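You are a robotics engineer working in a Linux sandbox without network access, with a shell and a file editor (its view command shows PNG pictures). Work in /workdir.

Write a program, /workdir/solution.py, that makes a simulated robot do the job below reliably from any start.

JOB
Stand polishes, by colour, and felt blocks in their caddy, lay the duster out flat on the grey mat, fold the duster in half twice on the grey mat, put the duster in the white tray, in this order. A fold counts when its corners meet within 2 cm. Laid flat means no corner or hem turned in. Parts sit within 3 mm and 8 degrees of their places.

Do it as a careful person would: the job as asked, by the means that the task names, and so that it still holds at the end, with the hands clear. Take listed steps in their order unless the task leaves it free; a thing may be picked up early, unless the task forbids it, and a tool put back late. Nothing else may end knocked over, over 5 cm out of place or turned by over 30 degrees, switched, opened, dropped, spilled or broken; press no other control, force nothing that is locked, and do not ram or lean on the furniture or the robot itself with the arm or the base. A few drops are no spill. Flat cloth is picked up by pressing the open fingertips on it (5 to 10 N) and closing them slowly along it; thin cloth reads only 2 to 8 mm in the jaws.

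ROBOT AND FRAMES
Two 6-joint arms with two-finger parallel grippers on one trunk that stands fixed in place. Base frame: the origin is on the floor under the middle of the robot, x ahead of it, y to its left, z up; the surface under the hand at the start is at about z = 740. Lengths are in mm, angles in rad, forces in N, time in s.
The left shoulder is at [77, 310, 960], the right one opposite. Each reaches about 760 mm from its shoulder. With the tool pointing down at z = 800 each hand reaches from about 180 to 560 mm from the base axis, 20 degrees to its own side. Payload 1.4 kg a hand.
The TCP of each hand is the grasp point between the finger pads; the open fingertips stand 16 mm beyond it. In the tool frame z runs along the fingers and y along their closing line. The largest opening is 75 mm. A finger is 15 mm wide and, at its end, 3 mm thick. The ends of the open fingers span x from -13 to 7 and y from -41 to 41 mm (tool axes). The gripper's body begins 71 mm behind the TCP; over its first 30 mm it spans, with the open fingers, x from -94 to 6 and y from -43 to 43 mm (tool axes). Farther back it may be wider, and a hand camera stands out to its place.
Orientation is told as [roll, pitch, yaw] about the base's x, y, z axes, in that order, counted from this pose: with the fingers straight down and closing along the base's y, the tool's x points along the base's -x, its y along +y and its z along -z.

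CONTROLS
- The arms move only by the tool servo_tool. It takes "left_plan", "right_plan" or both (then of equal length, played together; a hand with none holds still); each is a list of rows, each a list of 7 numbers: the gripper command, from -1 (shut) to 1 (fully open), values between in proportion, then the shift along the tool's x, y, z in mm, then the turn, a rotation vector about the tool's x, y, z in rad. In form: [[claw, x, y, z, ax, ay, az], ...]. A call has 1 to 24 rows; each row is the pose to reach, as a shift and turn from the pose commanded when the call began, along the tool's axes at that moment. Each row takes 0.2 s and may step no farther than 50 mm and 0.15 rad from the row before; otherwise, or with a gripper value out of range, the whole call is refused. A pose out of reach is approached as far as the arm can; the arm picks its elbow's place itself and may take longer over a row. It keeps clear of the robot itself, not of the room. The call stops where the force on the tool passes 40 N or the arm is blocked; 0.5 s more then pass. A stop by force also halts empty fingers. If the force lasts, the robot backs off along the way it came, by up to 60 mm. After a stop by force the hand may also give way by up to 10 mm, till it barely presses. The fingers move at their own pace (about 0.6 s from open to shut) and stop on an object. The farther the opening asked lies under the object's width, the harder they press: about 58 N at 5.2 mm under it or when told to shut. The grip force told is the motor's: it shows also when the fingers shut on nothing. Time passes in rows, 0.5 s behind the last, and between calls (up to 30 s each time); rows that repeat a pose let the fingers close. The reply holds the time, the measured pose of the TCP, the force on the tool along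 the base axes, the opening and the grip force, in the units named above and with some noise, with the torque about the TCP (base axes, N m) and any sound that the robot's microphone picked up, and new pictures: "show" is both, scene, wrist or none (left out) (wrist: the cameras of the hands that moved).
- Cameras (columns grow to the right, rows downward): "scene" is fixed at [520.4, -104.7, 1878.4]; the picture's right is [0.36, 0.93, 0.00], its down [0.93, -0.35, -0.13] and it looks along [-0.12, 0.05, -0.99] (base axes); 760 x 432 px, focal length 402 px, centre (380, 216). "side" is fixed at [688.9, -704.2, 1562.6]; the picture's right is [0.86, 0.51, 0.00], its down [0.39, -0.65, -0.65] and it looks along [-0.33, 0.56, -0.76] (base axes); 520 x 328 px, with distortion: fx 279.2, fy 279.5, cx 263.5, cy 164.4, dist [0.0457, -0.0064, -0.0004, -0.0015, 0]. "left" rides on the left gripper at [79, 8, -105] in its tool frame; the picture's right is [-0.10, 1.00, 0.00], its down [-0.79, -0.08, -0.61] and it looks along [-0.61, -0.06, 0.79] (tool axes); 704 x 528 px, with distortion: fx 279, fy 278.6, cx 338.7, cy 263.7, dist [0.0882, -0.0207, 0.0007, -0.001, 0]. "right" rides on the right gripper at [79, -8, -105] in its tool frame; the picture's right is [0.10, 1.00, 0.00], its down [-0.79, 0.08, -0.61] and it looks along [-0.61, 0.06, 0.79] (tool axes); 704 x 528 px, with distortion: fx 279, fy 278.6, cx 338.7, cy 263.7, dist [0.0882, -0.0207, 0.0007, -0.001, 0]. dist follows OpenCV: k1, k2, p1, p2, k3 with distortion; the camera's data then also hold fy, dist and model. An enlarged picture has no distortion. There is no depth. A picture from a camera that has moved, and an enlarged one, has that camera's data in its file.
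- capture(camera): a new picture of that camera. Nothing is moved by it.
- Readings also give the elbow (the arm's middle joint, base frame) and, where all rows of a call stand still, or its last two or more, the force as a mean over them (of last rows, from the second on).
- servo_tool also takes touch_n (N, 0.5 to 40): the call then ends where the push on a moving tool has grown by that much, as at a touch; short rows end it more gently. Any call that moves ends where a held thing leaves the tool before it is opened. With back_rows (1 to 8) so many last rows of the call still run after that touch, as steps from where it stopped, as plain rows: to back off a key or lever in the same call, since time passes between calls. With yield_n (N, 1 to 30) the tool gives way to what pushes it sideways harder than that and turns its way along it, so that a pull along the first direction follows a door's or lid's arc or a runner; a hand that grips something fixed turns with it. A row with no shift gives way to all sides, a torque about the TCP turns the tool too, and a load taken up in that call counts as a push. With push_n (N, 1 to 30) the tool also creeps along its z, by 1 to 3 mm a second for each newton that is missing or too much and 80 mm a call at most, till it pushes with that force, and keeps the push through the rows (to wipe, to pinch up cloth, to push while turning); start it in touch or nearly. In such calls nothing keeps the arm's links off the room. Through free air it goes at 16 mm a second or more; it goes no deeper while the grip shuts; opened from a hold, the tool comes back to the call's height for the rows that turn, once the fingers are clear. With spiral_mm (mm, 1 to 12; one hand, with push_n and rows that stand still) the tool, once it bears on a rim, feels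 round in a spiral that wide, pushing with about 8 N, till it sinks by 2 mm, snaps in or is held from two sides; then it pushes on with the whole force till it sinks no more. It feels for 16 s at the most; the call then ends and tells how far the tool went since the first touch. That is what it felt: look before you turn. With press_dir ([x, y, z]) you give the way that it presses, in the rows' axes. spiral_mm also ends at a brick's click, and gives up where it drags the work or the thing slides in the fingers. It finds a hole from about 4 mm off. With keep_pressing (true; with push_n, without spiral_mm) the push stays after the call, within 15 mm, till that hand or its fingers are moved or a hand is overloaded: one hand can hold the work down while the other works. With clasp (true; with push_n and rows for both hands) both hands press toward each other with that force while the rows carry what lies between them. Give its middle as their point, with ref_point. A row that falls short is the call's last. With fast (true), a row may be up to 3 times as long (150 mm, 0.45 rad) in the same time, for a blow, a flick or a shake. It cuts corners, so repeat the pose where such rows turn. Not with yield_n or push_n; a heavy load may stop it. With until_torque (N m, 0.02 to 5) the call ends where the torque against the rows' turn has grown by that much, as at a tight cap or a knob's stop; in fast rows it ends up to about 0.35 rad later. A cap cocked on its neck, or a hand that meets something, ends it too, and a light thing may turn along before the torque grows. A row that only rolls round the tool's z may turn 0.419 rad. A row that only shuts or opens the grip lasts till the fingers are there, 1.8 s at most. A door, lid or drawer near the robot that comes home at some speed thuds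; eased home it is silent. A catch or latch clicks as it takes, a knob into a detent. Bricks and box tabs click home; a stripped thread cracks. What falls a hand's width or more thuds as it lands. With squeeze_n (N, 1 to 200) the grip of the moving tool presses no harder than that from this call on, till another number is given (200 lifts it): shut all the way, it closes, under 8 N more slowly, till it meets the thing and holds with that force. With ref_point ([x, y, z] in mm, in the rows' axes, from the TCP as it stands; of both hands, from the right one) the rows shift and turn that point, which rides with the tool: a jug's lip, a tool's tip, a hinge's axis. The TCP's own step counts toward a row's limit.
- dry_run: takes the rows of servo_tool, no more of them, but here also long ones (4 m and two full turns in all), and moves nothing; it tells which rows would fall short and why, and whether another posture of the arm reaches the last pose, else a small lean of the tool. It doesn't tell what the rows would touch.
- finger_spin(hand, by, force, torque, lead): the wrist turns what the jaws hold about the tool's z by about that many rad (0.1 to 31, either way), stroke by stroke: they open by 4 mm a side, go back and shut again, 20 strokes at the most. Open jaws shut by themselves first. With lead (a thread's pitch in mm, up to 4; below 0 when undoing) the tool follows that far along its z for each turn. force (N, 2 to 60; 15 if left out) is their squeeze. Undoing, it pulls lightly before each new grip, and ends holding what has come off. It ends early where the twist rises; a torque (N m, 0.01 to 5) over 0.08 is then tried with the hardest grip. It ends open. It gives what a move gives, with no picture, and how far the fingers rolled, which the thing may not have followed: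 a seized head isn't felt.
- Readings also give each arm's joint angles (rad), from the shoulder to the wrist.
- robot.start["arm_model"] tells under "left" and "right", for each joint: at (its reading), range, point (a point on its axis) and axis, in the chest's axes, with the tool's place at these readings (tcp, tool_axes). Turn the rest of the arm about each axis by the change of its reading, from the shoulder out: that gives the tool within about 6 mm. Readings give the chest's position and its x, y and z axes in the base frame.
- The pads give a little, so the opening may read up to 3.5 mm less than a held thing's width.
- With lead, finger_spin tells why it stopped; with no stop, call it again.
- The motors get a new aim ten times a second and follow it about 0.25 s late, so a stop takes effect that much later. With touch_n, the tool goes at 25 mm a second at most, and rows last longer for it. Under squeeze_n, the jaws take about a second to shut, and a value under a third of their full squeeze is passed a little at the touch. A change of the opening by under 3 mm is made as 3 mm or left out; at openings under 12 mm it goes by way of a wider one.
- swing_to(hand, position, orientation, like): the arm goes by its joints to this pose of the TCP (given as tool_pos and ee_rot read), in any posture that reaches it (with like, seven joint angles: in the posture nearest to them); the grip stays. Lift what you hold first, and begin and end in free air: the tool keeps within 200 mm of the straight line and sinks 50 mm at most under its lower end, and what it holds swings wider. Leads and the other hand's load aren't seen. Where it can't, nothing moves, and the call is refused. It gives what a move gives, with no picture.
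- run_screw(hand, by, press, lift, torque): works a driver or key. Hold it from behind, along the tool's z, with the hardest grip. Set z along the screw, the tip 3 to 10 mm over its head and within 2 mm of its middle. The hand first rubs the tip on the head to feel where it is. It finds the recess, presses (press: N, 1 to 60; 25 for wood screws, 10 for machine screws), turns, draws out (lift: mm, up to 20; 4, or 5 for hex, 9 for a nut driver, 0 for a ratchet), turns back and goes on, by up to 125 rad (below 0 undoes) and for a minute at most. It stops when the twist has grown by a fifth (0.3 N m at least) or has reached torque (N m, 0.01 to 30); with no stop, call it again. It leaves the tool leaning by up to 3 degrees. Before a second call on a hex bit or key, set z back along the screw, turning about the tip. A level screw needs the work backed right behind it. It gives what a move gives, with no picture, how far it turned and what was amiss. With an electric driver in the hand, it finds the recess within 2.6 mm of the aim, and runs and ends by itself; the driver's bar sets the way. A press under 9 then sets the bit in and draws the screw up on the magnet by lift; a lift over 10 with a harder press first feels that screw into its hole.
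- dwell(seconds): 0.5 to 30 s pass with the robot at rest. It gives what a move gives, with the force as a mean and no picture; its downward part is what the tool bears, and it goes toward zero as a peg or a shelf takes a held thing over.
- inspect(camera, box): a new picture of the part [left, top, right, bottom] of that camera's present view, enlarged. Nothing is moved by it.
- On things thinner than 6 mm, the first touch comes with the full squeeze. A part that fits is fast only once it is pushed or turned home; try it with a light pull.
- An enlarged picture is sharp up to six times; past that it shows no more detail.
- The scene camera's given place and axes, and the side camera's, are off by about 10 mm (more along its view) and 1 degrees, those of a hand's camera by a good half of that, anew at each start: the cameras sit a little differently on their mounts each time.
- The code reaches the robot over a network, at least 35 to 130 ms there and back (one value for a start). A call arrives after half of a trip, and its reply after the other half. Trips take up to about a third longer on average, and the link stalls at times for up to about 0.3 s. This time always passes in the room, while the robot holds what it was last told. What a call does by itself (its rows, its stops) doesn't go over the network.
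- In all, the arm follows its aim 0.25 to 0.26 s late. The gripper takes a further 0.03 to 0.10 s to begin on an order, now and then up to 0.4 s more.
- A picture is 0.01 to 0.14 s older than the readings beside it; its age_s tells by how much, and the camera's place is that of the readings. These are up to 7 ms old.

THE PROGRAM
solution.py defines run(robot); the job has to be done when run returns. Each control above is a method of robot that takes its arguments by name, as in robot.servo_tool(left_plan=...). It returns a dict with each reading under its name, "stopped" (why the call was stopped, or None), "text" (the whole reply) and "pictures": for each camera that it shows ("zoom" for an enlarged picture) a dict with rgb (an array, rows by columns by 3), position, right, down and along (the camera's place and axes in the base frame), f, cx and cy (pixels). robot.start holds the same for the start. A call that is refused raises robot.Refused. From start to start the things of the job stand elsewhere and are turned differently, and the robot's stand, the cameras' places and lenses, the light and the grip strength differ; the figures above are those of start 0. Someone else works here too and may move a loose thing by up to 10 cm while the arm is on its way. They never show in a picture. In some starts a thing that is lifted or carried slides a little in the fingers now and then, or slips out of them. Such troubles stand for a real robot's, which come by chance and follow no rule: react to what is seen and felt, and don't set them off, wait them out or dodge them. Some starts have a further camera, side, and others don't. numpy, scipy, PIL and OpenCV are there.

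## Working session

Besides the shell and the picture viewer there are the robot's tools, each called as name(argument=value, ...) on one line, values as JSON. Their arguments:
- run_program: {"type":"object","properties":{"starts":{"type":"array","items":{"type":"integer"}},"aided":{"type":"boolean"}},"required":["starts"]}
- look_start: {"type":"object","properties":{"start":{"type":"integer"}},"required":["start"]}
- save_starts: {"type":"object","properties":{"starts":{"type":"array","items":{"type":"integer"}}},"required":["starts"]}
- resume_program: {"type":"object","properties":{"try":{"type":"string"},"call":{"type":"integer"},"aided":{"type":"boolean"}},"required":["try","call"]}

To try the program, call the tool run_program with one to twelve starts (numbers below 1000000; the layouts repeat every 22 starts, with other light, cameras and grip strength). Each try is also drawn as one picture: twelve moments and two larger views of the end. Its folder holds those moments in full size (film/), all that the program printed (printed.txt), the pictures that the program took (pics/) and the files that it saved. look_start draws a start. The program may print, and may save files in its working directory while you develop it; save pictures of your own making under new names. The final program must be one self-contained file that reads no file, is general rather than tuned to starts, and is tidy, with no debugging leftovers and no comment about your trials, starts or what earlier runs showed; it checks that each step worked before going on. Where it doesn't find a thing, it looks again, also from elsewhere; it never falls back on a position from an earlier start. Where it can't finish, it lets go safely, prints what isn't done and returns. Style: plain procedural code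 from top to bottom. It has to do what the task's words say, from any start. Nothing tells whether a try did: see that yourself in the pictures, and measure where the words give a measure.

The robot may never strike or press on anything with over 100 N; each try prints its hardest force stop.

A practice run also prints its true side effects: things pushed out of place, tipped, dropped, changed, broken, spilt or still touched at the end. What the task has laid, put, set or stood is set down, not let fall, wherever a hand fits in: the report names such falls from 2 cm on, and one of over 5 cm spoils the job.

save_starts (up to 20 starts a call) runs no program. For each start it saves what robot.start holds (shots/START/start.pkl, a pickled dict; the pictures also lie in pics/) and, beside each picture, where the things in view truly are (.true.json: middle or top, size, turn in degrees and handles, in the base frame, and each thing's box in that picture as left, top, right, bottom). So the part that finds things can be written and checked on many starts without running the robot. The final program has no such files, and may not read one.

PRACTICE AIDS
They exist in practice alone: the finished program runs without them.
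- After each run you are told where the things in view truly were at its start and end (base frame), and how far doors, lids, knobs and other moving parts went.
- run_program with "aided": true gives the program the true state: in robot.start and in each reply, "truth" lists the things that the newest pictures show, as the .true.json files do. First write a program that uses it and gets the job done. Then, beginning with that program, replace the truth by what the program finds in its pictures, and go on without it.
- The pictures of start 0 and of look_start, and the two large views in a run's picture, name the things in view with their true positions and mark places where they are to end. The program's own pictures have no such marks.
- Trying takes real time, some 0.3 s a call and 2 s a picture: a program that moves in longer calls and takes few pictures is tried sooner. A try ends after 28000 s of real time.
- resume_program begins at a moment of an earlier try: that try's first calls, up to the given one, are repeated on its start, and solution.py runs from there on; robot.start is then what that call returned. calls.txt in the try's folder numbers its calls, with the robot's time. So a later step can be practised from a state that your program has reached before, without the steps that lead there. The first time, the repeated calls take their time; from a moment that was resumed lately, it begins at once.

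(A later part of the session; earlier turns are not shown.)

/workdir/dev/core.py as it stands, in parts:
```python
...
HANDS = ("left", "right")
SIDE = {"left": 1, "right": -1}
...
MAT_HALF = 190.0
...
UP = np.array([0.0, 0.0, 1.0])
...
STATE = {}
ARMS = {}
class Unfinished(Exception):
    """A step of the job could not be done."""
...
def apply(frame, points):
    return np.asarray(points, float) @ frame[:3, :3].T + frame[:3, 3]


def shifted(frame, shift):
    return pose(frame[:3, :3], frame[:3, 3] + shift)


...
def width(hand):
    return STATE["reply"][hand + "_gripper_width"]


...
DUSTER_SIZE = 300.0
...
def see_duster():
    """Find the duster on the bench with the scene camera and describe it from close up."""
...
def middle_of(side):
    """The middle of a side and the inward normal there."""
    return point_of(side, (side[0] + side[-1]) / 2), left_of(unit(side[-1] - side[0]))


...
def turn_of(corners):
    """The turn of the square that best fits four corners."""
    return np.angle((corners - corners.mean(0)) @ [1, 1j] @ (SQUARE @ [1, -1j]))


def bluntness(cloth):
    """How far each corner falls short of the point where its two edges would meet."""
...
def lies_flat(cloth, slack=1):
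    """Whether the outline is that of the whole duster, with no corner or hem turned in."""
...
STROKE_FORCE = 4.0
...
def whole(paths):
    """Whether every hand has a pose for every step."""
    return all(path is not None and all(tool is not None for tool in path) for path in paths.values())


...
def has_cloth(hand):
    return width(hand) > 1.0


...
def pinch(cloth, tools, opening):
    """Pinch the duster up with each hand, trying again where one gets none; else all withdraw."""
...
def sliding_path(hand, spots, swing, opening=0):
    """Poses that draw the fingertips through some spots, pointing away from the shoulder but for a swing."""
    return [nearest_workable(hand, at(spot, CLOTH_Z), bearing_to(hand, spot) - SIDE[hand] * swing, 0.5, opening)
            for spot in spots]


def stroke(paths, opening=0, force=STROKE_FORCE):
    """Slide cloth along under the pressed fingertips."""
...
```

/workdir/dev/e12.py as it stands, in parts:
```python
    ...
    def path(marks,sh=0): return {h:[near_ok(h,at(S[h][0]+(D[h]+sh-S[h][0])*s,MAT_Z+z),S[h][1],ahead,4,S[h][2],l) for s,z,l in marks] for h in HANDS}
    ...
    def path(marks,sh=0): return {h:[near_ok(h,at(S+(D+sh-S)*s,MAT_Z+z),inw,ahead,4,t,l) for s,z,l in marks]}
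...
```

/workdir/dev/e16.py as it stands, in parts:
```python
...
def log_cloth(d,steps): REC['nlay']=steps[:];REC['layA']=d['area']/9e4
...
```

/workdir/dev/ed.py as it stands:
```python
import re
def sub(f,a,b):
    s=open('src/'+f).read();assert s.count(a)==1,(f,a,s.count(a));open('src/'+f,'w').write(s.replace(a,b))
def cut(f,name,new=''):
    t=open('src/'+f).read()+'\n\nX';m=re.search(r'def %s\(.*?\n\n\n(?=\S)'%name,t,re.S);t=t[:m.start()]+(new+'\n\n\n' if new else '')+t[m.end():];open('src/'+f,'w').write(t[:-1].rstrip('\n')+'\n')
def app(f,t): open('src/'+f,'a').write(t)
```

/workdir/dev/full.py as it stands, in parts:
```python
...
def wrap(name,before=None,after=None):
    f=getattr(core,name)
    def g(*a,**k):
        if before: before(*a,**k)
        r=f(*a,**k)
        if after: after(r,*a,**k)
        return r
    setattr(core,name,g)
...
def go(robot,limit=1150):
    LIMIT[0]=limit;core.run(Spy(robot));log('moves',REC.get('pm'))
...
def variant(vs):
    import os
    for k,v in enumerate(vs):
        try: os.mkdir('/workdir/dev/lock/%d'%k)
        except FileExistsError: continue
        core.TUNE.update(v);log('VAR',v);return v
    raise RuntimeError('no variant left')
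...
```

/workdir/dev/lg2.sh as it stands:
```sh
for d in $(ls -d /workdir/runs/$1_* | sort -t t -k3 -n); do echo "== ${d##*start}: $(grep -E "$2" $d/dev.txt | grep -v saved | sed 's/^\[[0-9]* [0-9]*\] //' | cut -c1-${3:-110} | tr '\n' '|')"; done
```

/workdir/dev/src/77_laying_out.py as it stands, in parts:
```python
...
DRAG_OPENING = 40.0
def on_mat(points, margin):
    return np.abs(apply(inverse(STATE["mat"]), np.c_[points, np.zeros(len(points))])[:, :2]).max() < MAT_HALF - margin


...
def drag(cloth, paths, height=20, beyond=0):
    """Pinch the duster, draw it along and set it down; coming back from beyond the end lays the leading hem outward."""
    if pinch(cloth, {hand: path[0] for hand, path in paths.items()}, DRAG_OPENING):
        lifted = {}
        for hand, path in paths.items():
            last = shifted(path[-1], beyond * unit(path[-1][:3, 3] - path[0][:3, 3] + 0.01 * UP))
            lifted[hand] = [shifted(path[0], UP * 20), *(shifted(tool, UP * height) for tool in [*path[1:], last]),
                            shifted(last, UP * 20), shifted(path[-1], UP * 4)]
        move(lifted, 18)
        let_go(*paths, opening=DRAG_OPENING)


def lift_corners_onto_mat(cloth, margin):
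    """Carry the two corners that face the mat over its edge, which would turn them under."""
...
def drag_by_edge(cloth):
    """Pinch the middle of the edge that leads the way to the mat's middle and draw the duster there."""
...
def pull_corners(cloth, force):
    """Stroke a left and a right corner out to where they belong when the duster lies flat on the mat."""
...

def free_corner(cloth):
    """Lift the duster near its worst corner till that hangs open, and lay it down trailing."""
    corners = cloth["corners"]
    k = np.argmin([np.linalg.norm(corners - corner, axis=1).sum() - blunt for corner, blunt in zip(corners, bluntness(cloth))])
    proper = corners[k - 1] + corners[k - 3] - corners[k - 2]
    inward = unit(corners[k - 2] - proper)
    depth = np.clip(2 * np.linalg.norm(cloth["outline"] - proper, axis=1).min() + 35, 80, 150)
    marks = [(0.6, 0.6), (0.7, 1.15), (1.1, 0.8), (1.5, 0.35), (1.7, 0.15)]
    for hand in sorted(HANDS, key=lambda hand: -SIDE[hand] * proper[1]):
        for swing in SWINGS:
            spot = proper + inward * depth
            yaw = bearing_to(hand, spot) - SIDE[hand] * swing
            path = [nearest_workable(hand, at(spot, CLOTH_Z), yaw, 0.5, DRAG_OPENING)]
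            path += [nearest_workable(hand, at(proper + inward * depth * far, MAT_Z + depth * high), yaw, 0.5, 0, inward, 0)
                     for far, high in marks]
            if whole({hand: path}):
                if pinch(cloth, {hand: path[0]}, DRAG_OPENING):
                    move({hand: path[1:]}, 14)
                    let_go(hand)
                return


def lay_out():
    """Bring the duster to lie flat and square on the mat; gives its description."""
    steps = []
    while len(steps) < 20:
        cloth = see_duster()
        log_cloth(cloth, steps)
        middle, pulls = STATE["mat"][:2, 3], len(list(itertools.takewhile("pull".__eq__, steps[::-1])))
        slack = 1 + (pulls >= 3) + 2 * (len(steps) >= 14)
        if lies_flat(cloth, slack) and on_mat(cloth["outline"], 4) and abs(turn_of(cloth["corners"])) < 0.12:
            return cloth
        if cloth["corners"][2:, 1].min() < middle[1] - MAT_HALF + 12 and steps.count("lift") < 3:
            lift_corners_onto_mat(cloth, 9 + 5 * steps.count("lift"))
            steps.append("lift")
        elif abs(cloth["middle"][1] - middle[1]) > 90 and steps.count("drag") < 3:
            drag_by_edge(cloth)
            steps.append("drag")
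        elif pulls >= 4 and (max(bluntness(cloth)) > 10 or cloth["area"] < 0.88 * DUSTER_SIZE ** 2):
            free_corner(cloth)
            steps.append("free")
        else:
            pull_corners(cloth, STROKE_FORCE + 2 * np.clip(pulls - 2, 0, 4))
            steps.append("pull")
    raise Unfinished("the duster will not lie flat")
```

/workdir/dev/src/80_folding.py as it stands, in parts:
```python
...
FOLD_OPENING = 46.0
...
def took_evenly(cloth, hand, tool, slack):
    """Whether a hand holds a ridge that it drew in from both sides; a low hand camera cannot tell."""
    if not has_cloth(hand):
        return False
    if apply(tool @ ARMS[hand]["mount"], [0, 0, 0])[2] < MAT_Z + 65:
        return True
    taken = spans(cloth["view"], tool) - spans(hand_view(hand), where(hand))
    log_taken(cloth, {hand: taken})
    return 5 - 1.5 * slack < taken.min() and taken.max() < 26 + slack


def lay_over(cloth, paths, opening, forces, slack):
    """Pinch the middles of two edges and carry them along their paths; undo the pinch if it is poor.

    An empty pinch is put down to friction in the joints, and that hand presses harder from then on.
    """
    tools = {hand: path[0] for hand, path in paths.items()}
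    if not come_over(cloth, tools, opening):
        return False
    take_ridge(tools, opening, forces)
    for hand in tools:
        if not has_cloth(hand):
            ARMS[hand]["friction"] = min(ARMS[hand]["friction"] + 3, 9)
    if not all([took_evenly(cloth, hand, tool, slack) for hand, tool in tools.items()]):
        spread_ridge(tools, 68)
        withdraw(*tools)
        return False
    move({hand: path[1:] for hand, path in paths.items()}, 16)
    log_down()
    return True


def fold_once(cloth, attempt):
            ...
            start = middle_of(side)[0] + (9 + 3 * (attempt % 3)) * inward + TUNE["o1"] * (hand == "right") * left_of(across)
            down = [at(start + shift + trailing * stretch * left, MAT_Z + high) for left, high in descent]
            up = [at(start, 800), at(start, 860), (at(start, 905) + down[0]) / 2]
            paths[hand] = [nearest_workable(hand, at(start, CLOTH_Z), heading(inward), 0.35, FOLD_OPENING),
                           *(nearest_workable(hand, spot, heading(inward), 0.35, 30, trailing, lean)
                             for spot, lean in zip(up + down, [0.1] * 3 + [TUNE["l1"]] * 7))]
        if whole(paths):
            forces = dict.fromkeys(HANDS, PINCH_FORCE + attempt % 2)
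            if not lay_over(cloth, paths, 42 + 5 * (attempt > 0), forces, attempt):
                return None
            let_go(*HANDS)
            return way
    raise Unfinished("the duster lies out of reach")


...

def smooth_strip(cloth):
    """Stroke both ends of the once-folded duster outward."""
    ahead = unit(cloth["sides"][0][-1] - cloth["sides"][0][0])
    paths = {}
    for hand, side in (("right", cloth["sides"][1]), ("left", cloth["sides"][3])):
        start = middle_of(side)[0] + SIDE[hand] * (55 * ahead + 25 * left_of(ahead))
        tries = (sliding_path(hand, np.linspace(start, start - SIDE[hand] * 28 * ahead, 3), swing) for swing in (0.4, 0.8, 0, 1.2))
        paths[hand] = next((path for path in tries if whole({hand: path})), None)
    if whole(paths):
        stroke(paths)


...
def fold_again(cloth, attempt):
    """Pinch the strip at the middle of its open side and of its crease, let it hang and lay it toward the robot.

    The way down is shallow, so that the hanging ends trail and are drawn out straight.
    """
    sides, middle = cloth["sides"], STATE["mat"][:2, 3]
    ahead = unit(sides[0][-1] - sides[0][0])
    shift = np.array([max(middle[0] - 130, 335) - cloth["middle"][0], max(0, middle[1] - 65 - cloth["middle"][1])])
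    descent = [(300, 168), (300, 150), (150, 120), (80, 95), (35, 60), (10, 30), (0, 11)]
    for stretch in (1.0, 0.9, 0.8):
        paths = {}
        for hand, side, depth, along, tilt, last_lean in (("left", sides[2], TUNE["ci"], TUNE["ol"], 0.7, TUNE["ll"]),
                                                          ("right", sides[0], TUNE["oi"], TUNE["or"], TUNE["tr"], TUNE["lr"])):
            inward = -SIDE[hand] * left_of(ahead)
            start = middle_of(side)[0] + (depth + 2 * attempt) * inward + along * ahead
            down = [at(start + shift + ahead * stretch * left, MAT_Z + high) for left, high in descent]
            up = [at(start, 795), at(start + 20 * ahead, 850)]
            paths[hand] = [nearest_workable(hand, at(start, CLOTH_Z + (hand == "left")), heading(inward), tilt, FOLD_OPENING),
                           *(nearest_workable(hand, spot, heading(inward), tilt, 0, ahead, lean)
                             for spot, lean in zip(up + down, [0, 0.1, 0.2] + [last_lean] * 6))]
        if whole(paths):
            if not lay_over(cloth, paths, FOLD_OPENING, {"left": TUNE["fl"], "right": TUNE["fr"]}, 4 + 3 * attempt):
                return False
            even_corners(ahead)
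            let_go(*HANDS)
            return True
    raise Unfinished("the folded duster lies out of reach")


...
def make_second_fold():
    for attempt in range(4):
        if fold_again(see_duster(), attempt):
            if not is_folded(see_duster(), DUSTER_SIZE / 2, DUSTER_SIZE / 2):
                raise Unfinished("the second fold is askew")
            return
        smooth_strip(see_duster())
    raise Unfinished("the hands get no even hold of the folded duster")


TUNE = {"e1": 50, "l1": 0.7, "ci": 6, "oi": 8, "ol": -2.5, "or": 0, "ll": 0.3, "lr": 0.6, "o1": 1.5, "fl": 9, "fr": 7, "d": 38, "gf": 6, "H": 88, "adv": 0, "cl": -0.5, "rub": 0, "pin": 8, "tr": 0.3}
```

```bash
cd /workdir/dev; cat > p2.py <<'E'
from ed import *
# lay-out
sub('77_laying_out.py','''    """Pinch the duster, draw it along and set it down; coming back from beyond the end lays the leading hem outward."""
    if pinch(cloth, {hand: path[0] for hand, path in paths.items()}, DRAG_OPENING):
        lifted = {}
''','''    """Pinch the duster, draw it along and set it down; coming back and together at the end lays the hems outward."""
    if pinch(cloth, {hand: path[0] for hand, path in paths.items()}, DRAG_OPENING):
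        lifted, centre = {}, np.mean([path[-1][:3, 3] for path in paths.values()], axis=0)
''')
sub('77_laying_out.py','shifted(last, UP * 20), shifted(path[-1], UP * 4)]','shifted(last, UP * 20), shifted(path[-1], UP * 4 + 0.06 * (centre - path[-1][:3, 3]))]')
sub('77_laying_out.py','.sum() - blunt for','.sum() - 3 * blunt for')
cut('80_folding.py','smooth_strip')
sub('77_laying_out.py','def free_corner(cloth):','''def pull_sides(cloth, first, force=STROKE_FORCE):
    """Stroke the middles of two opposite sides outward: right and left if `first` is 0, else far and near."""
    paths = {}
    for hand, side in zip(("right", "left"), cloth["sides"][first::2]):
        edge, inward = middle_of(side)
        start = edge + 55 * inward + [0, SIDE[hand] * 25 * first]
        tries = (sliding_path(hand, np.linspace(start, start - 28 * inward, 3), swing) for swing in (0.4, 0.8, 0, 1.2))
        paths[hand] = next((path for path in tries if whole({hand: path})), None)
    if whole(paths):
        stroke(paths, force=force)


def free_corner(cloth):''')
cut('77_laying_out.py','lay_out','''def lay_out():
    """Bring the duster to lie flat and square on the mat; gives its description."""
    steps = []
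    while len(steps) < 22:
        cloth = see_duster()
        log_cloth(cloth, steps)
        middle, pulls = STATE["mat"][:2, 3], len(list(itertools.takewhile("pull".__eq__, steps[::-1])))
        slack = 1 + (pulls >= 3) + (pulls >= 7) + (len(steps) >= 14)
        if lies_flat(cloth, slack) and on_mat(cloth["outline"], 4) and abs(turn_of(cloth["corners"])) < 0.12:
            return cloth
        widths = [np.linalg.norm(middle_of(cloth["sides"][k])[0] - middle_of(cloth["sides"][k + 2])[0]) for k in (0, 1)]
        force = STROKE_FORCE + 2 * np.clip(pulls - 2, 0, 4)
        if cloth["corners"][2:, 1].min() < middle[1] - MAT_HALF + 12 and steps.count("lift") < 3:
            lift_corners_onto_mat(cloth, 9 + 5 * steps.count("lift"))
            steps.append("lift")
        elif abs(cloth["middle"][1] - middle[1]) > 90 and steps.count("drag") < 3:
            drag_by_edge(cloth)
            steps.append("drag")
        elif pulls >= 4 and (max(bluntness(cloth)) > 10 or cloth["area"] < 0.85 * DUSTER_SIZE ** 2):
            free_corner(cloth)
            steps.append("free")
        elif pulls >= 3 and pulls % 3 != 2 and min(widths) < DUSTER_SIZE - 12 and max(bluntness(cloth)) < 8:
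            pull_sides(cloth, np.argmin(widths), min(force, 8))
            steps.append("pull")
        else:
            pull_corners(cloth, force)
            steps.append("pull")
    raise Unfinished("the duster will not lie flat")''')
# folding
sub('80_folding.py','''    if not has_cloth(hand):
        return False
    if apply(tool @''','''    if apply(tool @''')
sub('80_folding.py','def lay_over(cloth, paths, opening, forces, slack):','def lay_over(cloth, paths, opening, forces, slack, thinnest, trial=False):')
sub('80_folding.py','''    for hand in tools:
        if not has_cloth(hand):
            ARMS[hand]["friction"] = min(ARMS[hand]["friction"] + 3, 9)
    if not all([took_evenly(cloth, hand, tool, slack) for hand, tool in tools.items()]):
''','''    thin = [hand for hand in tools if width(hand) < thinnest[hand]]
    log_thin(thin)
    for hand in thin:
        ARMS[hand]["friction"] = min(ARMS[hand]["friction"] + (1 if has_cloth(hand) else 3), 9)
    if trial or thin or not all(took_evenly(cloth, hand, tool, slack) for hand, tool in tools.items()):
''')
sub('80_folding.py','42 + 5 * (attempt > 0), forces, attempt):','42 + 5 * (attempt > 0), forces, attempt, dict.fromkeys(HANDS, 1.0)):')
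sub('80_folding.py','''            if not lay_over(cloth, paths, FOLD_OPENING, {"left": TUNE["fl"], "right": TUNE["fr"]}, 4 + 3 * attempt):
''','''            forces, thinnest = {"left": TUNE["fl"], "right": TUNE["fr"]}, {"left": 1.0, "right": 2.75 - 0.2 * attempt}
            if not lay_over(cloth, paths, FOLD_OPENING, forces, 2 + 3 * attempt, thinnest, trial=attempt == 0):
''')
sub('80_folding.py','''    for attempt in range(4):
        if fold_again(see_duster(), attempt):''','''    for attempt in range(6):
        if (attempt or TUNE["trial"]) and fold_again(see_duster(), attempt):''')
sub('80_folding.py','smooth_strip(see_duster())','pull_sides(see_duster(), 1)')
sub('80_folding.py','(depth + 2 * attempt)','(depth + 2 * min(attempt, 3))')
sub('80_folding.py',', "d": 38, "gf": 6, "H": 88, "adv": 0, "cl": -0.5, "rub": 0, "pin": 8, "tr": 0.3}',', "tr": 0.3, "trial": 1}')
sub('80_folding.py','"ol": -2.5','"ol": -1.0')
E
python3 p2.py; cat >> full.py <<'E'
def log_thin(thin): log('THIN' if thin else 'WID',thin,width('left'),width('right'))
core.log_thin=log_thin
wrap('pull_sides',lambda d,k,*a:log('SIDES',k,'%.3f'%(d['area']/9e4)))
E
python3 mk.py; cat mk.py | head -60; grep -n "def log_taken" -A12 e1*.py | tail -15
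```

```text
2273 lines; dup set() unused [] undefined set()
import re,subprocess,ast
subprocess.run(['python3','/workdir/dev/build.py'])
s=open('/workdir/dev/core.py').read()
s=''.join(l for l in s.splitlines(True) if not re.match(r'\s*log(_(?!colours)\w+)?\(',l))
m=re.search(r'\n\nTUNE = (\{.*\})\n',s)
if m:
    T=ast.literal_eval(m[1]);s=s.replace(m[0],'');s=re.sub(r'TUNE\["(\w+)"\]',lambda k:repr(T[k[1]]),s)
compile(s,'solution.py','exec');open('/workdir/solution.py','w').write(s);open('/workdir/dev/final.py','w').write(s)
import builtins
t=ast.parse(s);defs=[n.name for n in t.body if isinstance(n,ast.FunctionDef)]+[x.id for n in t.body if isinstance(n,ast.Assign) for x in n.targets if isinstance(x,ast.Name)]
loads=[n.id for n in ast.walk(t) if isinstance(n,ast.Name) and isinstance(n.ctx,ast.Load)]
bound={n.id for n in ast.walk(t) if isinstance(n,ast.Name) and isinstance(n.ctx,ast.Store)}|{n.arg for n in ast.walk(t) if isinstance(n,ast.arg)}|{n.name for n in ast.walk(t) if isinstance(n,(ast.FunctionDef,ast.ClassDef,ast.ExceptHandler))}|{(a.asname or a.name) for n in ast.walk(t) if isinstance(n,(ast.Import,ast.ImportFrom)) for a in n.names}
print(len(s.splitlines()),'lines; dup',{d for d in defs if defs.count(d)>1},'unused',[d for d in defs if d not in loads and d!='run'],'undefined',set(loads)-bound-set(dir(builtins)))
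e14.py-75-    if 'sl' in REC: log('SL',REC.pop('sl'));log('CL',I((e-e.mean(0))[:,:2]@np.array([w,left_of(w)]).T),'max %.0f'%spread(),width('right'))
--
e16.py:7:def log_taken(cloth,taken):
e16.py-8-    for h,x in taken.items():
e16.py-9-        t=apply(where(h),[7,0,16]);y=where(h)[:2,1];l=tb()[:,:2]-t[:2];k=np.argsort(np.abs(l@left_of(y)))
e16.py-10-        log('TK',h[0],I(x),sorted(I(l[k[:2]]@y))[::-1] if cloth['area']>7e4 else I(l[IX]@y),width(h))
e16.py-11-core.log_taken=log_taken
e16.py-12-def log_cloth(d,steps): REC['nlay']=steps[:];REC['layA']=d['area']/9e4
e16.py-13-core.log_cloth=log_cloth
e16.py-14-def step1():
e16.py-15-    for n in range(6):
e16.py-16-        d=lay_out();log('LAY',''.join(s[0] for s in REC['nlay']),'%.3f'%REC['layA']);keep('laid',d);way=fold_once(d,n)
e16.py-17-        if way: break
e16.py-18-    else: raise Unfinished('no pinch 1')
e16.py-19-    d=see_duster();keep('fold1',d)
```

```bash
cd /workdir/dev; rm -rf lock; mkdir lock; cat > ../solution.py <<'E'
import sys; sys.path.insert(0,'/workdir/dev')
from full import *
@guarded
def run(robot):
    variant([{'trial':1},{'trial':0},{'trial':1}]*4);go(robot,1300)
E
python3 -c "import full; print('ok')"
```

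```text
ok
```

run_program(starts=[220,231,238,245,249,265,266,268,272,273,276,278], aided=true)

```text
start 220: the program ran to its end; ended at 625 s after 350 calls; force stops 0; side effects: pk cloth is still touched; picture: runs/133_start220/film.png
truly, at the start (base frame, mm): polish caddy middle [556.0, 348.0, 757.0], turned 83.0 degrees; coarse polish middle [439.0, 284.0, 786.0], turned -103.0 degrees; medium polish middle [328.0, 224.0, 786.0], turned -22.0 degrees; fine polish middle [454.0, 396.0, 786.0], turned 95.0 degrees; felt block middle [388.0, 392.0, 772.0], turned 153.0 degrees; felt block middle [422.0, 205.0, 772.0], turned 134.0 degrees; duster middle [405.0, -380.0, 750.0], its own corners [[315.0, -250.0, 741.0], [282.0, -456.0, 741.0], [477.0, -502.0, 741.0], [502.0, -267.0, 741.0]], 52% lying open; grey mat top [475.0, -30.0, 742.0], turned -90.0 degrees; white tray top [663.0, -394.0, 744.0], turned -77.0 degrees
truly, at the end (base frame, mm): polish caddy middle [555.0, 347.0, 757.0], turned 84.0 degrees; coarse polish middle [545.0, 257.0, 794.0], turned 175.0 degrees; medium polish middle [550.0, 308.0, 794.0], turned 16.0 degrees; fine polish middle [557.0, 360.0, 794.0], turned 148.0 degrees; felt block middle [566.0, 445.0, 780.0], turned 84.0 degrees; felt block middle [562.0, 406.0, 780.0], turned -97.0 degrees; duster middle [405.0, -9.0, 749.0], its own corners [[468.0, -95.0, 747.0], [469.0, -77.0, 749.0], [483.0, -69.0, 746.0], [480.0, -77.0, 746.0]], 25% lying open; grey mat top [475.0, -30.0, 742.0], turned -90.0 degrees; white tray top [663.0, -394.0, 744.0], turned -77.0 degrees

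start 231: the program ran to its end; ended at 575 s after 328 calls; force stops 0; side effects: none; picture: runs/133_start231/film.png
truly, at the start (base frame, mm): polish caddy middle [552.0, 415.0, 757.0], turned 69.0 degrees; coarse polish middle [384.0, 261.0, 786.0], turned 53.0 degrees; medium polish middle [501.0, 232.0, 786.0], turned 94.0 degrees; fine polish middle [396.0, 328.0, 786.0], turned -80.0 degrees; felt block middle [312.0, 366.0, 772.0], turned 100.0 degrees; felt block middle [329.0, 229.0, 772.0], turned 177.0 degrees; duster middle [390.0, -365.0, 740.0], its own corners [[238.0, -207.0, 728.0], [237.0, -509.0, 727.0], [537.0, -516.0, 741.0], [538.0, -214.0, 744.0]], 100% lying open; grey mat top [475.0, -30.0, 742.0], turned -90.0 degrees; white tray top [663.0, -352.0, 744.0], turned -90.0 degrees
truly, at the end (base frame, mm): polish caddy middle [552.0, 415.0, 757.0], turned 69.0 degrees; coarse polish middle [519.0, 330.0, 794.0], turned 122.0 degrees; medium polish middle [538.0, 379.0, 794.0], turned 119.0 degrees; fine polish middle [556.0, 427.0, 794.0], turned -25.0 degrees; felt block middle [573.0, 470.0, 780.0], turned 69.0 degrees; felt block middle [587.0, 507.0, 780.0], turned 68.0 degrees; duster middle [461.0, -8.0, 745.0], its own corners [[308.0, -79.0, 745.0], [609.0, -72.0, 744.0], [608.0, -75.0, 743.0], [313.0, -75.0, 743.0]], 51% lying open; grey mat top [475.0, -30.0, 742.0], turned -90.0 degrees; white tray top [663.0, -352.0, 744.0], turned -90.0 degrees

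start 238: the program ran to its end; ended at 995 s after 536 calls; force stops 1, the hardest at 52 N; side effects: none; picture: runs/133_start238/film.png
truly, at the start (base frame, mm): polish caddy middle [598.0, 387.0, 757.0], turned -85.0 degrees; coarse polish middle [466.0, 411.0, 786.0], turned -77.0 degrees; medium polish middle [405.0, 300.0, 786.0], turned 83.0 degrees; fine polish middle [352.0, 486.0, 786.0], turned -5.0 degrees; felt block middle [362.0, 367.0, 772.0], turned 119.0 degrees; felt block middle [344.0, 255.0, 772.0], turned -66.0 degrees; duster middle [389.0, -354.0, 740.0], its own corners [[240.0, -191.0, 733.0], [240.0, -492.0, 715.0], [530.0, -511.0, 741.0], [542.0, -209.0, 742.0]], 100% lying open; grey mat top [475.0, 20.0, 742.0], turned -90.0 degrees; white tray top [656.0, -315.0, 744.0], turned -89.0 degrees
truly, at the end (base frame, mm): polish caddy middle [596.0, 388.0, 757.0], turned -87.0 degrees; coarse polish middle [591.0, 478.0, 794.0], turned -29.0 degrees; medium polish middle [593.0, 427.0, 794.0], turned 98.0 degrees; fine polish middle [597.0, 375.0, 794.0], turned 40.0 degrees; felt block middle [602.0, 290.0, 780.0], turned 94.0 degrees; felt block middle [599.0, 329.0, 780.0], turned -86.0 degrees; duster middle [449.0, 3.0, 746.0], its own corners [[288.0, -41.0, 745.0], [584.0, -76.0, 745.0], [582.0, -79.0, 743.0], [293.0, -38.0, 743.0]], 48% lying open; grey mat top [475.0, 20.0, 742.0], turned -90.0 degrees; white tray top [656.0, -315.0, 744.0], turned -89.0 degrees

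start 245: the program ran to its end; ended at 554 s after 310 calls; force stops 0; side effects: none; picture: runs/133_start245/film.png
truly, at the start (base frame, mm): polish caddy middle [589.0, 420.0, 757.0], turned 112.0 degrees; coarse polish middle [455.0, 392.0, 786.0], turned -70.0 degrees; medium polish middle [458.0, 278.0, 787.0], turned 126.0 degrees; fine polish middle [385.0, 570.0, 786.0], turned -64.0 degrees; felt block middle [318.0, 472.0, 772.0], turned 108.0 degrees; felt block middle [353.0, 387.0, 772.0], turned -59.0 degrees; duster middle [388.0, -279.0, 740.0], its own corners [[237.0, -125.0, 720.0], [238.0, -426.0, 728.0], [538.0, -427.0, 741.0], [533.0, -125.0, 742.0]], 100% lying open; grey mat top [475.0, 70.0, 742.0], turned -90.0 degrees; white tray top [687.0, -272.0, 744.0], turned -82.0 degrees
truly, at the end (base frame, mm): polish caddy middle [587.0, 420.0, 757.0], turned 113.0 degrees; coarse polish middle [622.0, 337.0, 794.0], turned -137.0 degrees; medium polish middle [602.0, 385.0, 794.0], turned 133.0 degrees; fine polish middle [581.0, 432.0, 794.0], turned -161.0 degrees; felt block middle [564.0, 475.0, 780.0], turned 113.0 degrees; felt block middle [548.0, 511.0, 780.0], turned -67.0 degrees; duster middle [474.0, -8.0, 745.0], its own corners [[323.0, -79.0, 745.0], [622.0, -66.0, 745.0], [623.0, -75.0, 743.0], [326.0, -74.0, 743.0]], 50% lying open; grey mat top [475.0, 70.0, 742.0], turned -90.0 degrees; white tray top [687.0, -272.0, 744.0], turned -82.0 degrees

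start 249: the program ran to its end; ended at 564 s after 326 calls; force stops 0; side effects: none; picture: runs/133_start249/film.png
truly, at the start (base frame, mm): polish caddy middle [581.0, 479.0, 757.0], turned -109.0 degrees; coarse polish middle [408.0, 454.0, 786.0], turned 50.0 degrees; medium polish middle [449.0, 345.0, 786.0], turned 28.0 degrees; fine polish middle [425.0, 568.0, 786.0], turned 168.0 degrees; felt block middle [321.0, 576.0, 772.0], turned 9.0 degrees; felt block middle [315.0, 399.0, 772.0], turned 22.0 degrees; duster middle [399.0, -238.0, 742.0], its own corners [[263.0, -64.0, 743.0], [237.0, -363.0, 718.0], [529.0, -403.0, 741.0], [562.0, -117.0, 741.0]], 100% lying open; grey mat top [475.0, 120.0, 742.0], turned -90.0 degrees; white tray top [671.0, -224.0, 744.0], turned -64.0 degrees
truly, at the end (base frame, mm): polish caddy middle [580.0, 480.0, 757.0], turned -109.0 degrees; coarse polish middle [610.0, 565.0, 794.0], turned 76.0 degrees; medium polish middle [593.0, 516.0, 794.0], turned 48.0 degrees; fine polish middle [576.0, 467.0, 794.0], turned -166.0 degrees; felt block middle [547.0, 387.0, 780.0], turned 71.0 degrees; felt block middle [560.0, 424.0, 780.0], turned 71.0 degrees; duster middle [466.0, 20.0, 744.0], its own corners [[307.0, -32.0, 751.0], [597.0, -73.0, 744.0], [602.0, -70.0, 743.0], [308.0, -25.0, 743.0]], 52% lying open; grey mat top [475.0, 120.0, 742.0], turned -90.0 degrees; white tray top [671.0, -224.0, 744.0], turned -64.0 degrees

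start 265: the program ran to its end; ended at 627 s after 339 calls; force stops 0; side effects: none; picture: runs/133_start265/film.png
truly, at the start (base frame, mm): polish caddy middle [568.0, 323.0, 757.0], turned -109.0 degrees; coarse polish middle [425.0, 316.0, 786.0], turned 13.0 degrees; medium polish middle [385.0, 208.0, 786.0], turned 0.0 degrees; fine polish middle [366.0, 272.0, 786.0], turned -140.0 degrees; felt block middle [437.0, 439.0, 772.0], turned -112.0 degrees; felt block middle [294.0, 265.0, 772.0], turned 75.0 degrees; duster middle [391.0, -354.0, 740.0], its own corners [[244.0, -189.0, 735.0], [239.0, -490.0, 716.0], [530.0, -512.0, 741.0], [546.0, -211.0, 745.0]], 100% lying open; grey mat top [475.0, -30.0, 742.0], turned -90.0 degrees; white tray top [661.0, -379.0, 744.0], turned -86.0 degrees
truly, at the end (base frame, mm): polish caddy middle [567.0, 323.0, 757.0], turned -109.0 degrees; coarse polish middle [597.0, 410.0, 794.0], turned 69.0 degrees; medium polish middle [580.0, 361.0, 794.0], turned 40.0 degrees; fine polish middle [563.0, 311.0, 794.0], turned -69.0 degrees; felt block middle [536.0, 230.0, 780.0], turned -109.0 degrees; felt block middle [549.0, 268.0, 780.0], turned 71.0 degrees; duster middle [438.0, -2.0, 746.0], its own corners [[305.0, -94.0, 744.0], [595.0, -26.0, 744.0], [590.0, -29.0, 743.0], [310.0, -90.0, 743.0]], 47% lying open; grey mat top [475.0, -30.0, 742.0], turned -90.0 degrees; white tray top [661.0, -379.0, 744.0], turned -86.0 degrees

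start 266: the program ran to its end; ended at 620 s after 365 calls; force stops 0; side effects: pk cloth is still touched; picture: runs/133_start266/film.png
truly, at the start (base frame, mm): polish caddy middle [528.0, 469.0, 757.0], turned -79.0 degrees; coarse polish middle [329.0, 467.0, 786.0], turned -139.0 degrees; medium polish middle [348.0, 402.0, 786.0], turned 11.0 degrees; fine polish middle [424.0, 612.0, 786.0], turned 8.0 degrees; felt block middle [352.0, 632.0, 772.0], turned 163.0 degrees; felt block middle [259.0, 403.0, 772.0], turned 5.0 degrees; duster middle [345.0, -204.0, 741.0], its own corners [[193.0, -43.0, 736.0], [187.0, -345.0, 730.0], [488.0, -359.0, 741.0], [496.0, -57.0, 746.0]], 100% lying open; grey mat top [425.0, 120.0, 742.0], turned -90.0 degrees; white tray top [633.0, -188.0, 744.0], turned -73.0 degrees; tray middle [633.0, -188.0, 752.0], turned -73.0 degrees
truly, at the end (base frame, mm): polish caddy middle [528.0, 469.0, 757.0], turned -79.0 degrees; coarse polish middle [511.0, 559.0, 794.0], turned -99.0 degrees; medium polish middle [520.0, 508.0, 794.0], turned 66.0 degrees; fine polish middle [531.0, 456.0, 794.0], turned 65.0 degrees; felt block middle [546.0, 374.0, 780.0], turned 101.0 degrees; felt block middle [539.0, 412.0, 780.0], turned -80.0 degrees; duster middle [398.0, 60.0, 751.0], its own corners [[473.0, 4.0, 743.0], [474.0, -3.0, 748.0], [481.0, -3.0, 746.0], [477.0, 5.0, 745.0]], 25% lying open; grey mat top [425.0, 120.0, 742.0], turned -90.0 degrees; white tray top [633.0, -188.0, 744.0], turned -73.0 degrees; tray middle [633.0, -188.0, 752.0], turned -73.0 degrees

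start 268: the program ran to its end; ended at 574 s after 327 calls; force stops 0; side effects: none; picture: runs/133_start268/film.png
truly, at the start (base frame, mm): polish caddy middle [496.0, 389.0, 757.0], turned -81.0 degrees; coarse polish middle [300.0, 326.0, 786.0], turned 17.0 degrees; medium polish middle [386.0, 318.0, 786.0], turned -26.0 degrees; fine polish middle [346.0, 387.0, 786.0], turned 40.0 degrees; felt block middle [290.0, 466.0, 772.0], turned -96.0 degrees; felt block middle [268.0, 257.0, 772.0], turned 26.0 degrees; duster middle [347.0, -395.0, 741.0], its own corners [[200.0, -229.0, 741.0], [187.0, -530.0, 726.0], [485.0, -554.0, 741.0], [503.0, -253.0, 742.0]], 100% lying open; grey mat top [425.0, 20.0, 742.0], turned -90.0 degrees; white tray top [621.0, -333.0, 744.0], turned -93.0 degrees
truly, at the end (base frame, mm): polish caddy middle [495.0, 390.0, 757.0], turned -82.0 degrees; coarse polish middle [481.0, 480.0, 794.0], turned 40.0 degrees; medium polish middle [489.0, 428.0, 794.0], turned -2.0 degrees; fine polish middle [497.0, 377.0, 794.0], turned -57.0 degrees; felt block middle [504.0, 332.0, 780.0], turned 98.0 degrees; felt block middle [509.0, 292.0, 780.0], turned 99.0 degrees; duster middle [445.0, -9.0, 745.0], its own corners [[288.0, -70.0, 746.0], [585.0, -84.0, 745.0], [584.0, -87.0, 743.0], [295.0, -68.0, 743.0]], 50% lying open; grey mat top [425.0, 20.0, 742.0], turned -90.0 degrees; white tray top [621.0, -333.0, 744.0], turned -93.0 degrees

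start 272: the program ran to its end; ended at 605 s after 340 calls; force stops 0; side effects: none; picture: runs/133_start272/film.png
truly, at the start (base frame, mm): polish caddy middle [497.0, 359.0, 757.0], turned 98.0 degrees; coarse polish middle [328.0, 359.0, 786.0], turned -107.0 degrees; medium polish middle [319.0, 235.0, 786.0], turned 44.0 degrees; fine polish middle [359.0, 516.0, 786.0], turned -120.0 degrees; felt block middle [269.0, 418.0, 772.0], turned -112.0 degrees; felt block middle [320.0, 301.0, 772.0], turned -92.0 degrees; duster middle [349.0, -304.0, 741.0], its own corners [[199.0, -140.0, 740.0], [188.0, -442.0, 733.0], [490.0, -461.0, 741.0], [502.0, -159.0, 745.0]], 100% lying open; grey mat top [425.0, 20.0, 742.0], turned -90.0 degrees; white tray top [638.0, -335.0, 744.0], turned -91.0 degrees
truly, at the end (base frame, mm): polish caddy middle [497.0, 359.0, 757.0], turned 98.0 degrees; coarse polish middle [509.0, 270.0, 794.0], turned 155.0 degrees; medium polish middle [502.0, 321.0, 794.0], turned 97.0 degrees; fine polish middle [495.0, 372.0, 794.0], turned -67.0 degrees; felt block middle [484.0, 456.0, 780.0], turned -82.0 degrees; felt block middle [489.0, 419.0, 780.0], turned -82.0 degrees; duster middle [453.0, -13.0, 745.0], its own corners [[307.0, -96.0, 744.0], [605.0, -59.0, 745.0], [604.0, -78.0, 743.0], [312.0, -94.0, 743.0]], 52% lying open; grey mat top [425.0, 20.0, 742.0], turned -90.0 degrees; white tray top [638.0, -335.0, 744.0], turned -91.0 degrees

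start 273: the program ran to its end; ended at 532 s after 303 calls; force stops 0; side effects: none; picture: runs/133_start273/film.png
truly, at the start (base frame, mm): polish caddy middle [543.0, 451.0, 757.0], turned -108.0 degrees; coarse polish middle [373.0, 373.0, 786.0], turned -140.0 degrees; medium polish middle [405.0, 307.0, 786.0], turned -84.0 degrees; fine polish middle [308.0, 565.0, 786.0], turned -32.0 degrees; felt block middle [340.0, 494.0, 772.0], turned 58.0 degrees; felt block middle [278.0, 361.0, 772.0], turned 131.0 degrees; duster middle [349.0, -351.0, 741.0], its own corners [[188.0, -199.0, 735.0], [197.0, -501.0, 741.0], [501.0, -496.0, 741.0], [491.0, -195.0, 742.0]], 100% lying open; grey mat top [425.0, 70.0, 742.0], turned -90.0 degrees; white tray top [657.0, -248.0, 744.0], turned -89.0 degrees
truly, at the end (base frame, mm): polish caddy middle [543.0, 451.0, 757.0], turned -108.0 degrees; coarse polish middle [570.0, 537.0, 794.0], turned -98.0 degrees; medium polish middle [554.0, 488.0, 794.0], turned -42.0 degrees; fine polish middle [539.0, 438.0, 794.0], turned -5.0 degrees; felt block middle [525.0, 395.0, 780.0], turned 72.0 degrees; felt block middle [513.0, 358.0, 780.0], turned -108.0 degrees; duster middle [437.0, -12.0, 744.0], its own corners [[275.0, -65.0, 745.0], [569.0, -104.0, 744.0], [570.0, -104.0, 743.0], [281.0, -58.0, 743.0]], 52% lying open; grey mat top [425.0, 70.0, 742.0], turned -90.0 degrees; white tray top [657.0, -248.0, 744.0], turned -89.0 degrees

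start 276: the program ran to its end; ended at 564 s after 315 calls; force stops 0; side effects: none; picture: runs/133_start276/film.png
truly, at the start (base frame, mm): polish caddy middle [548.0, 407.0, 757.0], turned -71.0 degrees; coarse polish middle [391.0, 434.0, 786.0], turned -1.0 degrees; medium polish middle [425.0, 336.0, 786.0], turned -2.0 degrees; fine polish middle [349.0, 525.0, 786.0], turned 107.0 degrees; felt block middle [331.0, 448.0, 772.0], turned -45.0 degrees; felt block middle [317.0, 318.0, 772.0], turned -69.0 degrees; duster middle [405.0, -294.0, 741.0], its own corners [[261.0, -125.0, 741.0], [238.0, -426.0, 735.0], [540.0, -456.0, 741.0], [563.0, -155.0, 742.0]], 100% lying open; grey mat top [475.0, 70.0, 742.0], turned -90.0 degrees; white tray top [688.0, -273.0, 744.0], turned -81.0 degrees
truly, at the end (base frame, mm): polish caddy middle [546.0, 409.0, 757.0], turned -72.0 degrees; coarse polish middle [518.0, 495.0, 794.0], turned 63.0 degrees; medium polish middle [534.0, 446.0, 794.0], turned 17.0 degrees; fine polish middle [551.0, 397.0, 794.0], turned 4.0 degrees; felt block middle [566.0, 352.0, 780.0], turned 108.0 degrees; felt block middle [577.0, 316.0, 780.0], turned -72.0 degrees; duster middle [455.0, -12.0, 744.0], its own corners [[294.0, -65.0, 745.0], [588.0, -101.0, 744.0], [585.0, -101.0, 743.0], [300.0, -61.0, 743.0]], 50% lying open; grey mat top [475.0, 70.0, 742.0], turned -90.0 degrees; white tray top [688.0, -273.0, 744.0], turned -81.0 degrees

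start 278: the program ran to its end; ended at 510 s after 269 calls; force stops 0; side effects: none; picture: runs/133_start278/film.png
truly, at the start (base frame, mm): polish caddy middle [530.0, 410.0, 757.0], turned -67.0 degrees; coarse polish middle [292.0, 392.0, 786.0], turned 133.0 degrees; medium polish middle [372.0, 267.0, 786.0], turned -91.0 degrees; fine polish middle [409.0, 440.0, 786.0], turned 66.0 degrees; felt block middle [311.0, 461.0, 772.0], turned -90.0 degrees; felt block middle [391.0, 322.0, 772.0], turned 77.0 degrees; duster middle [358.0, -376.0, 741.0], its own corners [[195.0, -225.0, 741.0], [207.0, -527.0, 741.0], [511.0, -521.0, 741.0], [499.0, -219.0, 742.0]], 100% lying open; grey mat top [425.0, 20.0, 742.0], turned -90.0 degrees; white tray top [633.0, -304.0, 744.0], turned -93.0 degrees; tray middle [633.0, -304.0, 752.0], turned -93.0 degrees
truly, at the end (base frame, mm): polish caddy middle [529.0, 410.0, 757.0], turned -67.0 degrees; coarse polish middle [493.0, 495.0, 794.0], turned 156.0 degrees; medium polish middle [514.0, 447.0, 794.0], turned -68.0 degrees; fine polish middle [533.0, 399.0, 794.0], turned -17.0 degrees; felt block middle [552.0, 356.0, 780.0], turned 112.0 degrees; felt block middle [567.0, 320.0, 780.0], turned 113.0 degrees; duster middle [448.0, -18.0, 744.0], its own corners [[286.0, -60.0, 745.0], [570.0, -120.0, 744.0], [572.0, -118.0, 743.0], [290.0, -55.0, 743.0]], 51% lying open; grey mat top [425.0, 20.0, 742.0], turned -90.0 degrees; white tray top [633.0, -304.0, 744.0], turned -93.0 degrees
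```

```bash
cd /workdir/dev; tail -n 8 ../runs/133_start231/dev.txt; tail -n 5 ../runs/133_start231/printed.txt; tail -n 6 ../runs/133_start266/dev.txt; sh lg2.sh 133 "VAR|LAY|TB0|TK|THIN|WID|SIDES| S |F2|Error|TURN" 80
```

```text
[294 506] TURN 1.61 True
[308 538] TURN -0.01 True
[310 538] saved turned
[310 538] TB0 [[-4, -5], [-4, 0]]
[321 559] LAG l-4 r-2
[321 559] WID [] 2.4 4.1
[323 563] call 323 servo_tool stopped:  [] ["right hand out of reach, approached as far as the arm can: row 1 (row 1: the arm can't take that pose from this posture; short by 0.0 mm and 0.052 rad)"] [] 
[328 575] EXC ^^^^^^^^^^^^^^^^^^^^^^^^^^^^^^^^^^^^^^^^^^^^^^^^^^^^^^^^^^^^^^^^^^^^^^^^^^^^^^^^|  File "/workdir/dev/full.py", line 9, in g|    if after: after(r,*a,**k)|              ~~~~~^^^^^^^^^^|TypeError: <lambda>() got an unexpected keyword argument 'trial'|
[352 591] saved turned
[352 591] TB0 [[-2, -4], [-2, 1]]
[361 610] LAG l-5 r-2
[361 610] WID [] 2.1 3.0
[363 610] TK r [10, 11] [132, 135, -135, -134] 3.0
[365 620] EXC ^^^^^^^^^^^^^^^^^^^^^^^^^^^^^^^^^^^^^^^^^^^^^^^^^^^^^^^^^^^^^^^^^^^^^^^^^^^^^^^^|  File "/workdir/dev/full.py", line 9, in g|    if after: after(r,*a,**k)|              ~~~~~^^^^^^^^^^|TypeError: <lambda>() got an unexpected keyword argument 'trial'|
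== 220: [- 0] VAR {'trial': 0}|LAY ldppp 0.945|WID [] 2.5 2.2|TK r [11, 13] [132, -135] 2.2|TK l [18, 11] [127, -132] 2.5|TURN 1.53 True|TURN -0.04 True|SIDES 1 0.481|TB0 [[-3, -10], [-4, 0]]|WID [] 3.9 3.9|TK r [2, 16] [131, 135, -135, -130] 3.9|EXC ^^^^^^^^^^^^^^^^^^^^^^^^^^^^^^^^^^^^^^^^^^^^^^^^^^^^^^^^^^^^^^^^^^^^^^^^^^^^|
== 231: [- 0] VAR {'trial': 1}|LAY ldpp 0.979|WID [] 2.7 2.7|TK r [11, 16] [134, -136] 2.7|TK l [18, 15] [129, -133] 2.7|TURN 1.61 True|TURN -0.01 True|TB0 [[-4, -5], [-4, 0]]|WID [] 2.4 4.1|EXC ^^^^^^^^^^^^^^^^^^^^^^^^^^^^^^^^^^^^^^^^^^^^^^^^^^^^^^^^^^^^^^^^^^^^^^^^^^^^|
== 238: [- 0] VAR {'trial': 1}|LAY lldpppp 0.956|WID [] 2.1 2.5|TK r [33, 7] [121, -147] 2.5|LAY pppppp 0.948|THIN ['right', 'left'] 0.0 0.0|LAY ppp 0.966|WID [] 2.5 2.1|TK r [22, 24] [131, -129] 2.1|TK l [17, 13] [127, -131] 2.5|TURN 1.59 True|TURN -0.05 True|TB0 [[-5, -5], [-6, 2]]|WID [] 3.1 3.6|EXC ^^^^^^^^^^^^^^^^^^^^^^^^^^^^^^^^^^^^^^^^^^^^^^^^^^^^^^^^^^^^^^^^^^^^^^^^^^^^|
== 245: [- 0] VAR {'trial': 1}|LAY ldp 0.975|WID [] 2.3 2.3|TK r [11, 16] [135, -135] 2.3|TK l [17, 17] [130, -132] 2.3|TURN 1.60 True|TURN -0.00 True|TB0 [[-4, -4], [-4, 1]]|WID [] 2.7 3.0|EXC ^^^^^^^^^^^^^^^^^^^^^^^^^^^^^^^^^^^^^^^^^^^^^^^^^^^^^^^^^^^^^^^^^^^^^^^^^^^^|
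== 249: [- 0] VAR {'trial': 1}|LAY ldp 0.982|WID [] 1.9 2.2|TK r [13, 20] [132, -133] 2.2|TK l [16, 14] [128, -132] 1.9|TURN 1.60 True|TURN 0.05 True|TB0 [[-2, -6], [-3, 0]]|WID [] 1.9 3.2|EXC ^^^^^^^^^^^^^^^^^^^^^^^^^^^^^^^^^^^^^^^^^^^^^^^^^^^^^^^^^^^^^^^^^^^^^^^^^^^^|
== 265: [- 0] VAR {'trial': 0}|LAY ldppp 0.951|WID [] 2.2 2.7|TK r [10, 16] [137, -132] 2.7|TK l [15, 15] [130, -131] 2.2|TURN 1.60 True|TURN -0.04 True|SIDES 1 0.490|TB0 [[-4, -6], [-3, 2]]|WID [] 3.1 4.9|TK r [6, 60] [134, 139, -132, -134] 4.9|EXC ^^^^^^^^^^^^^^^^^^^^^^^^^^^^^^^^^^^^^^^^^^^^^^^^^^^^^^^^^^^^^^^^^^^^^^^^^^^^|
== 266: [- 0] VAR {'trial': 0}|LAY ldpp 0.982|WID [] 2.1 2.1|TK r [11, 14] [135, -134] 2.1|TK l [18, 13] [126, -135] 2.1|TURN 1.61 True|TURN 0.01 True|SIDES 1 0.477|TB0 [[-2, -4], [-2, 1]]|WID [] 2.1 3.0|TK r [10, 11] [132, 135, -135, -134] 3.0|EXC ^^^^^^^^^^^^^^^^^^^^^^^^^^^^^^^^^^^^^^^^^^^^^^^^^^^^^^^^^^^^^^^^^^^^^^^^^^^^|
== 268: [- 0] VAR {'trial': 0}|LAY ldpp 0.974|WID [] 2.7 2.7|TK r [9, 16] [133, -135] 2.7|TK l [14, 11] [131, -132] 2.7|TURN 1.58 True|TURN -0.03 True|SIDES 1 0.487|TB0 [[-3, -5], [-3, 1]]|WID [] 2.1 3.6|TK r [0, 77] [130, 137, -134, -135] 3.6|EXC ^^^^^^^^^^^^^^^^^^^^^^^^^^^^^^^^^^^^^^^^^^^^^^^^^^^^^^^^^^^^^^^^^^^^^^^^^^^^|
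== 272: [- 0] VAR {'trial': 1}|LAY ldppp 0.963|WID [] 2.1 2.9|TK r [10, 15] [133, -137] 2.9|TK l [17, 10] [129, -134] 2.1|TURN 1.57 True|TURN -0.03 True|TB0 [[-9, -5], [-7, 1]]|THIN ['right'] 3.4 2.6|EXC ^^^^^^^^^^^^^^^^^^^^^^^^^^^^^^^^^^^^^^^^^^^^^^^^^^^^^^^^^^^^^^^^^^^^^^^^^^^^|
== 273: [- 0] VAR {'trial': 1}|LAY ldp 0.973|WID [] 2.3 2.0|TK r [11, 16] [134, -134] 2.0|TK l [14, 16] [128, -132] 2.3|TURN 1.61 True|TURN 0.02 True|TB0 [[-4, -9], [-3, 0]]|WID [] 2.3 3.1|EXC ^^^^^^^^^^^^^^^^^^^^^^^^^^^^^^^^^^^^^^^^^^^^^^^^^^^^^^^^^^^^^^^^^^^^^^^^^^^^|
== 276: [- 0] VAR {'trial': 1}|LAY ldpp 0.978|WID [] 2.6 2.4|TK r [11, 18] [134, -135] 2.4|TK l [16, 13] [129, -130] 2.6|TURN 1.61 True|TURN 0.00 True|TB0 [[-5, -4], [-4, 0]]|WID [] 2.8 2.8|EXC ^^^^^^^^^^^^^^^^^^^^^^^^^^^^^^^^^^^^^^^^^^^^^^^^^^^^^^^^^^^^^^^^^^^^^^^^^^^^|
== 278: [- 0] VAR {'trial': 1}|LAY lp 0.986|WID [] 2.5 2.5|TK r [12, 18] [134, -135] 2.5|TK l [16, 13] [130, -134] 2.5|TURN 1.63 True|TURN -0.01 True|TB0 [[-3, -5], [-4, -1]]|WID [] 2.2 4.2|EXC ^^^^^^^^^^^^^^^^^^^^^^^^^^^^^^^^^^^^^^^^^^^^^^^^^^^^^^^^^^^^^^^^^^^^^^^^^^^^|
```

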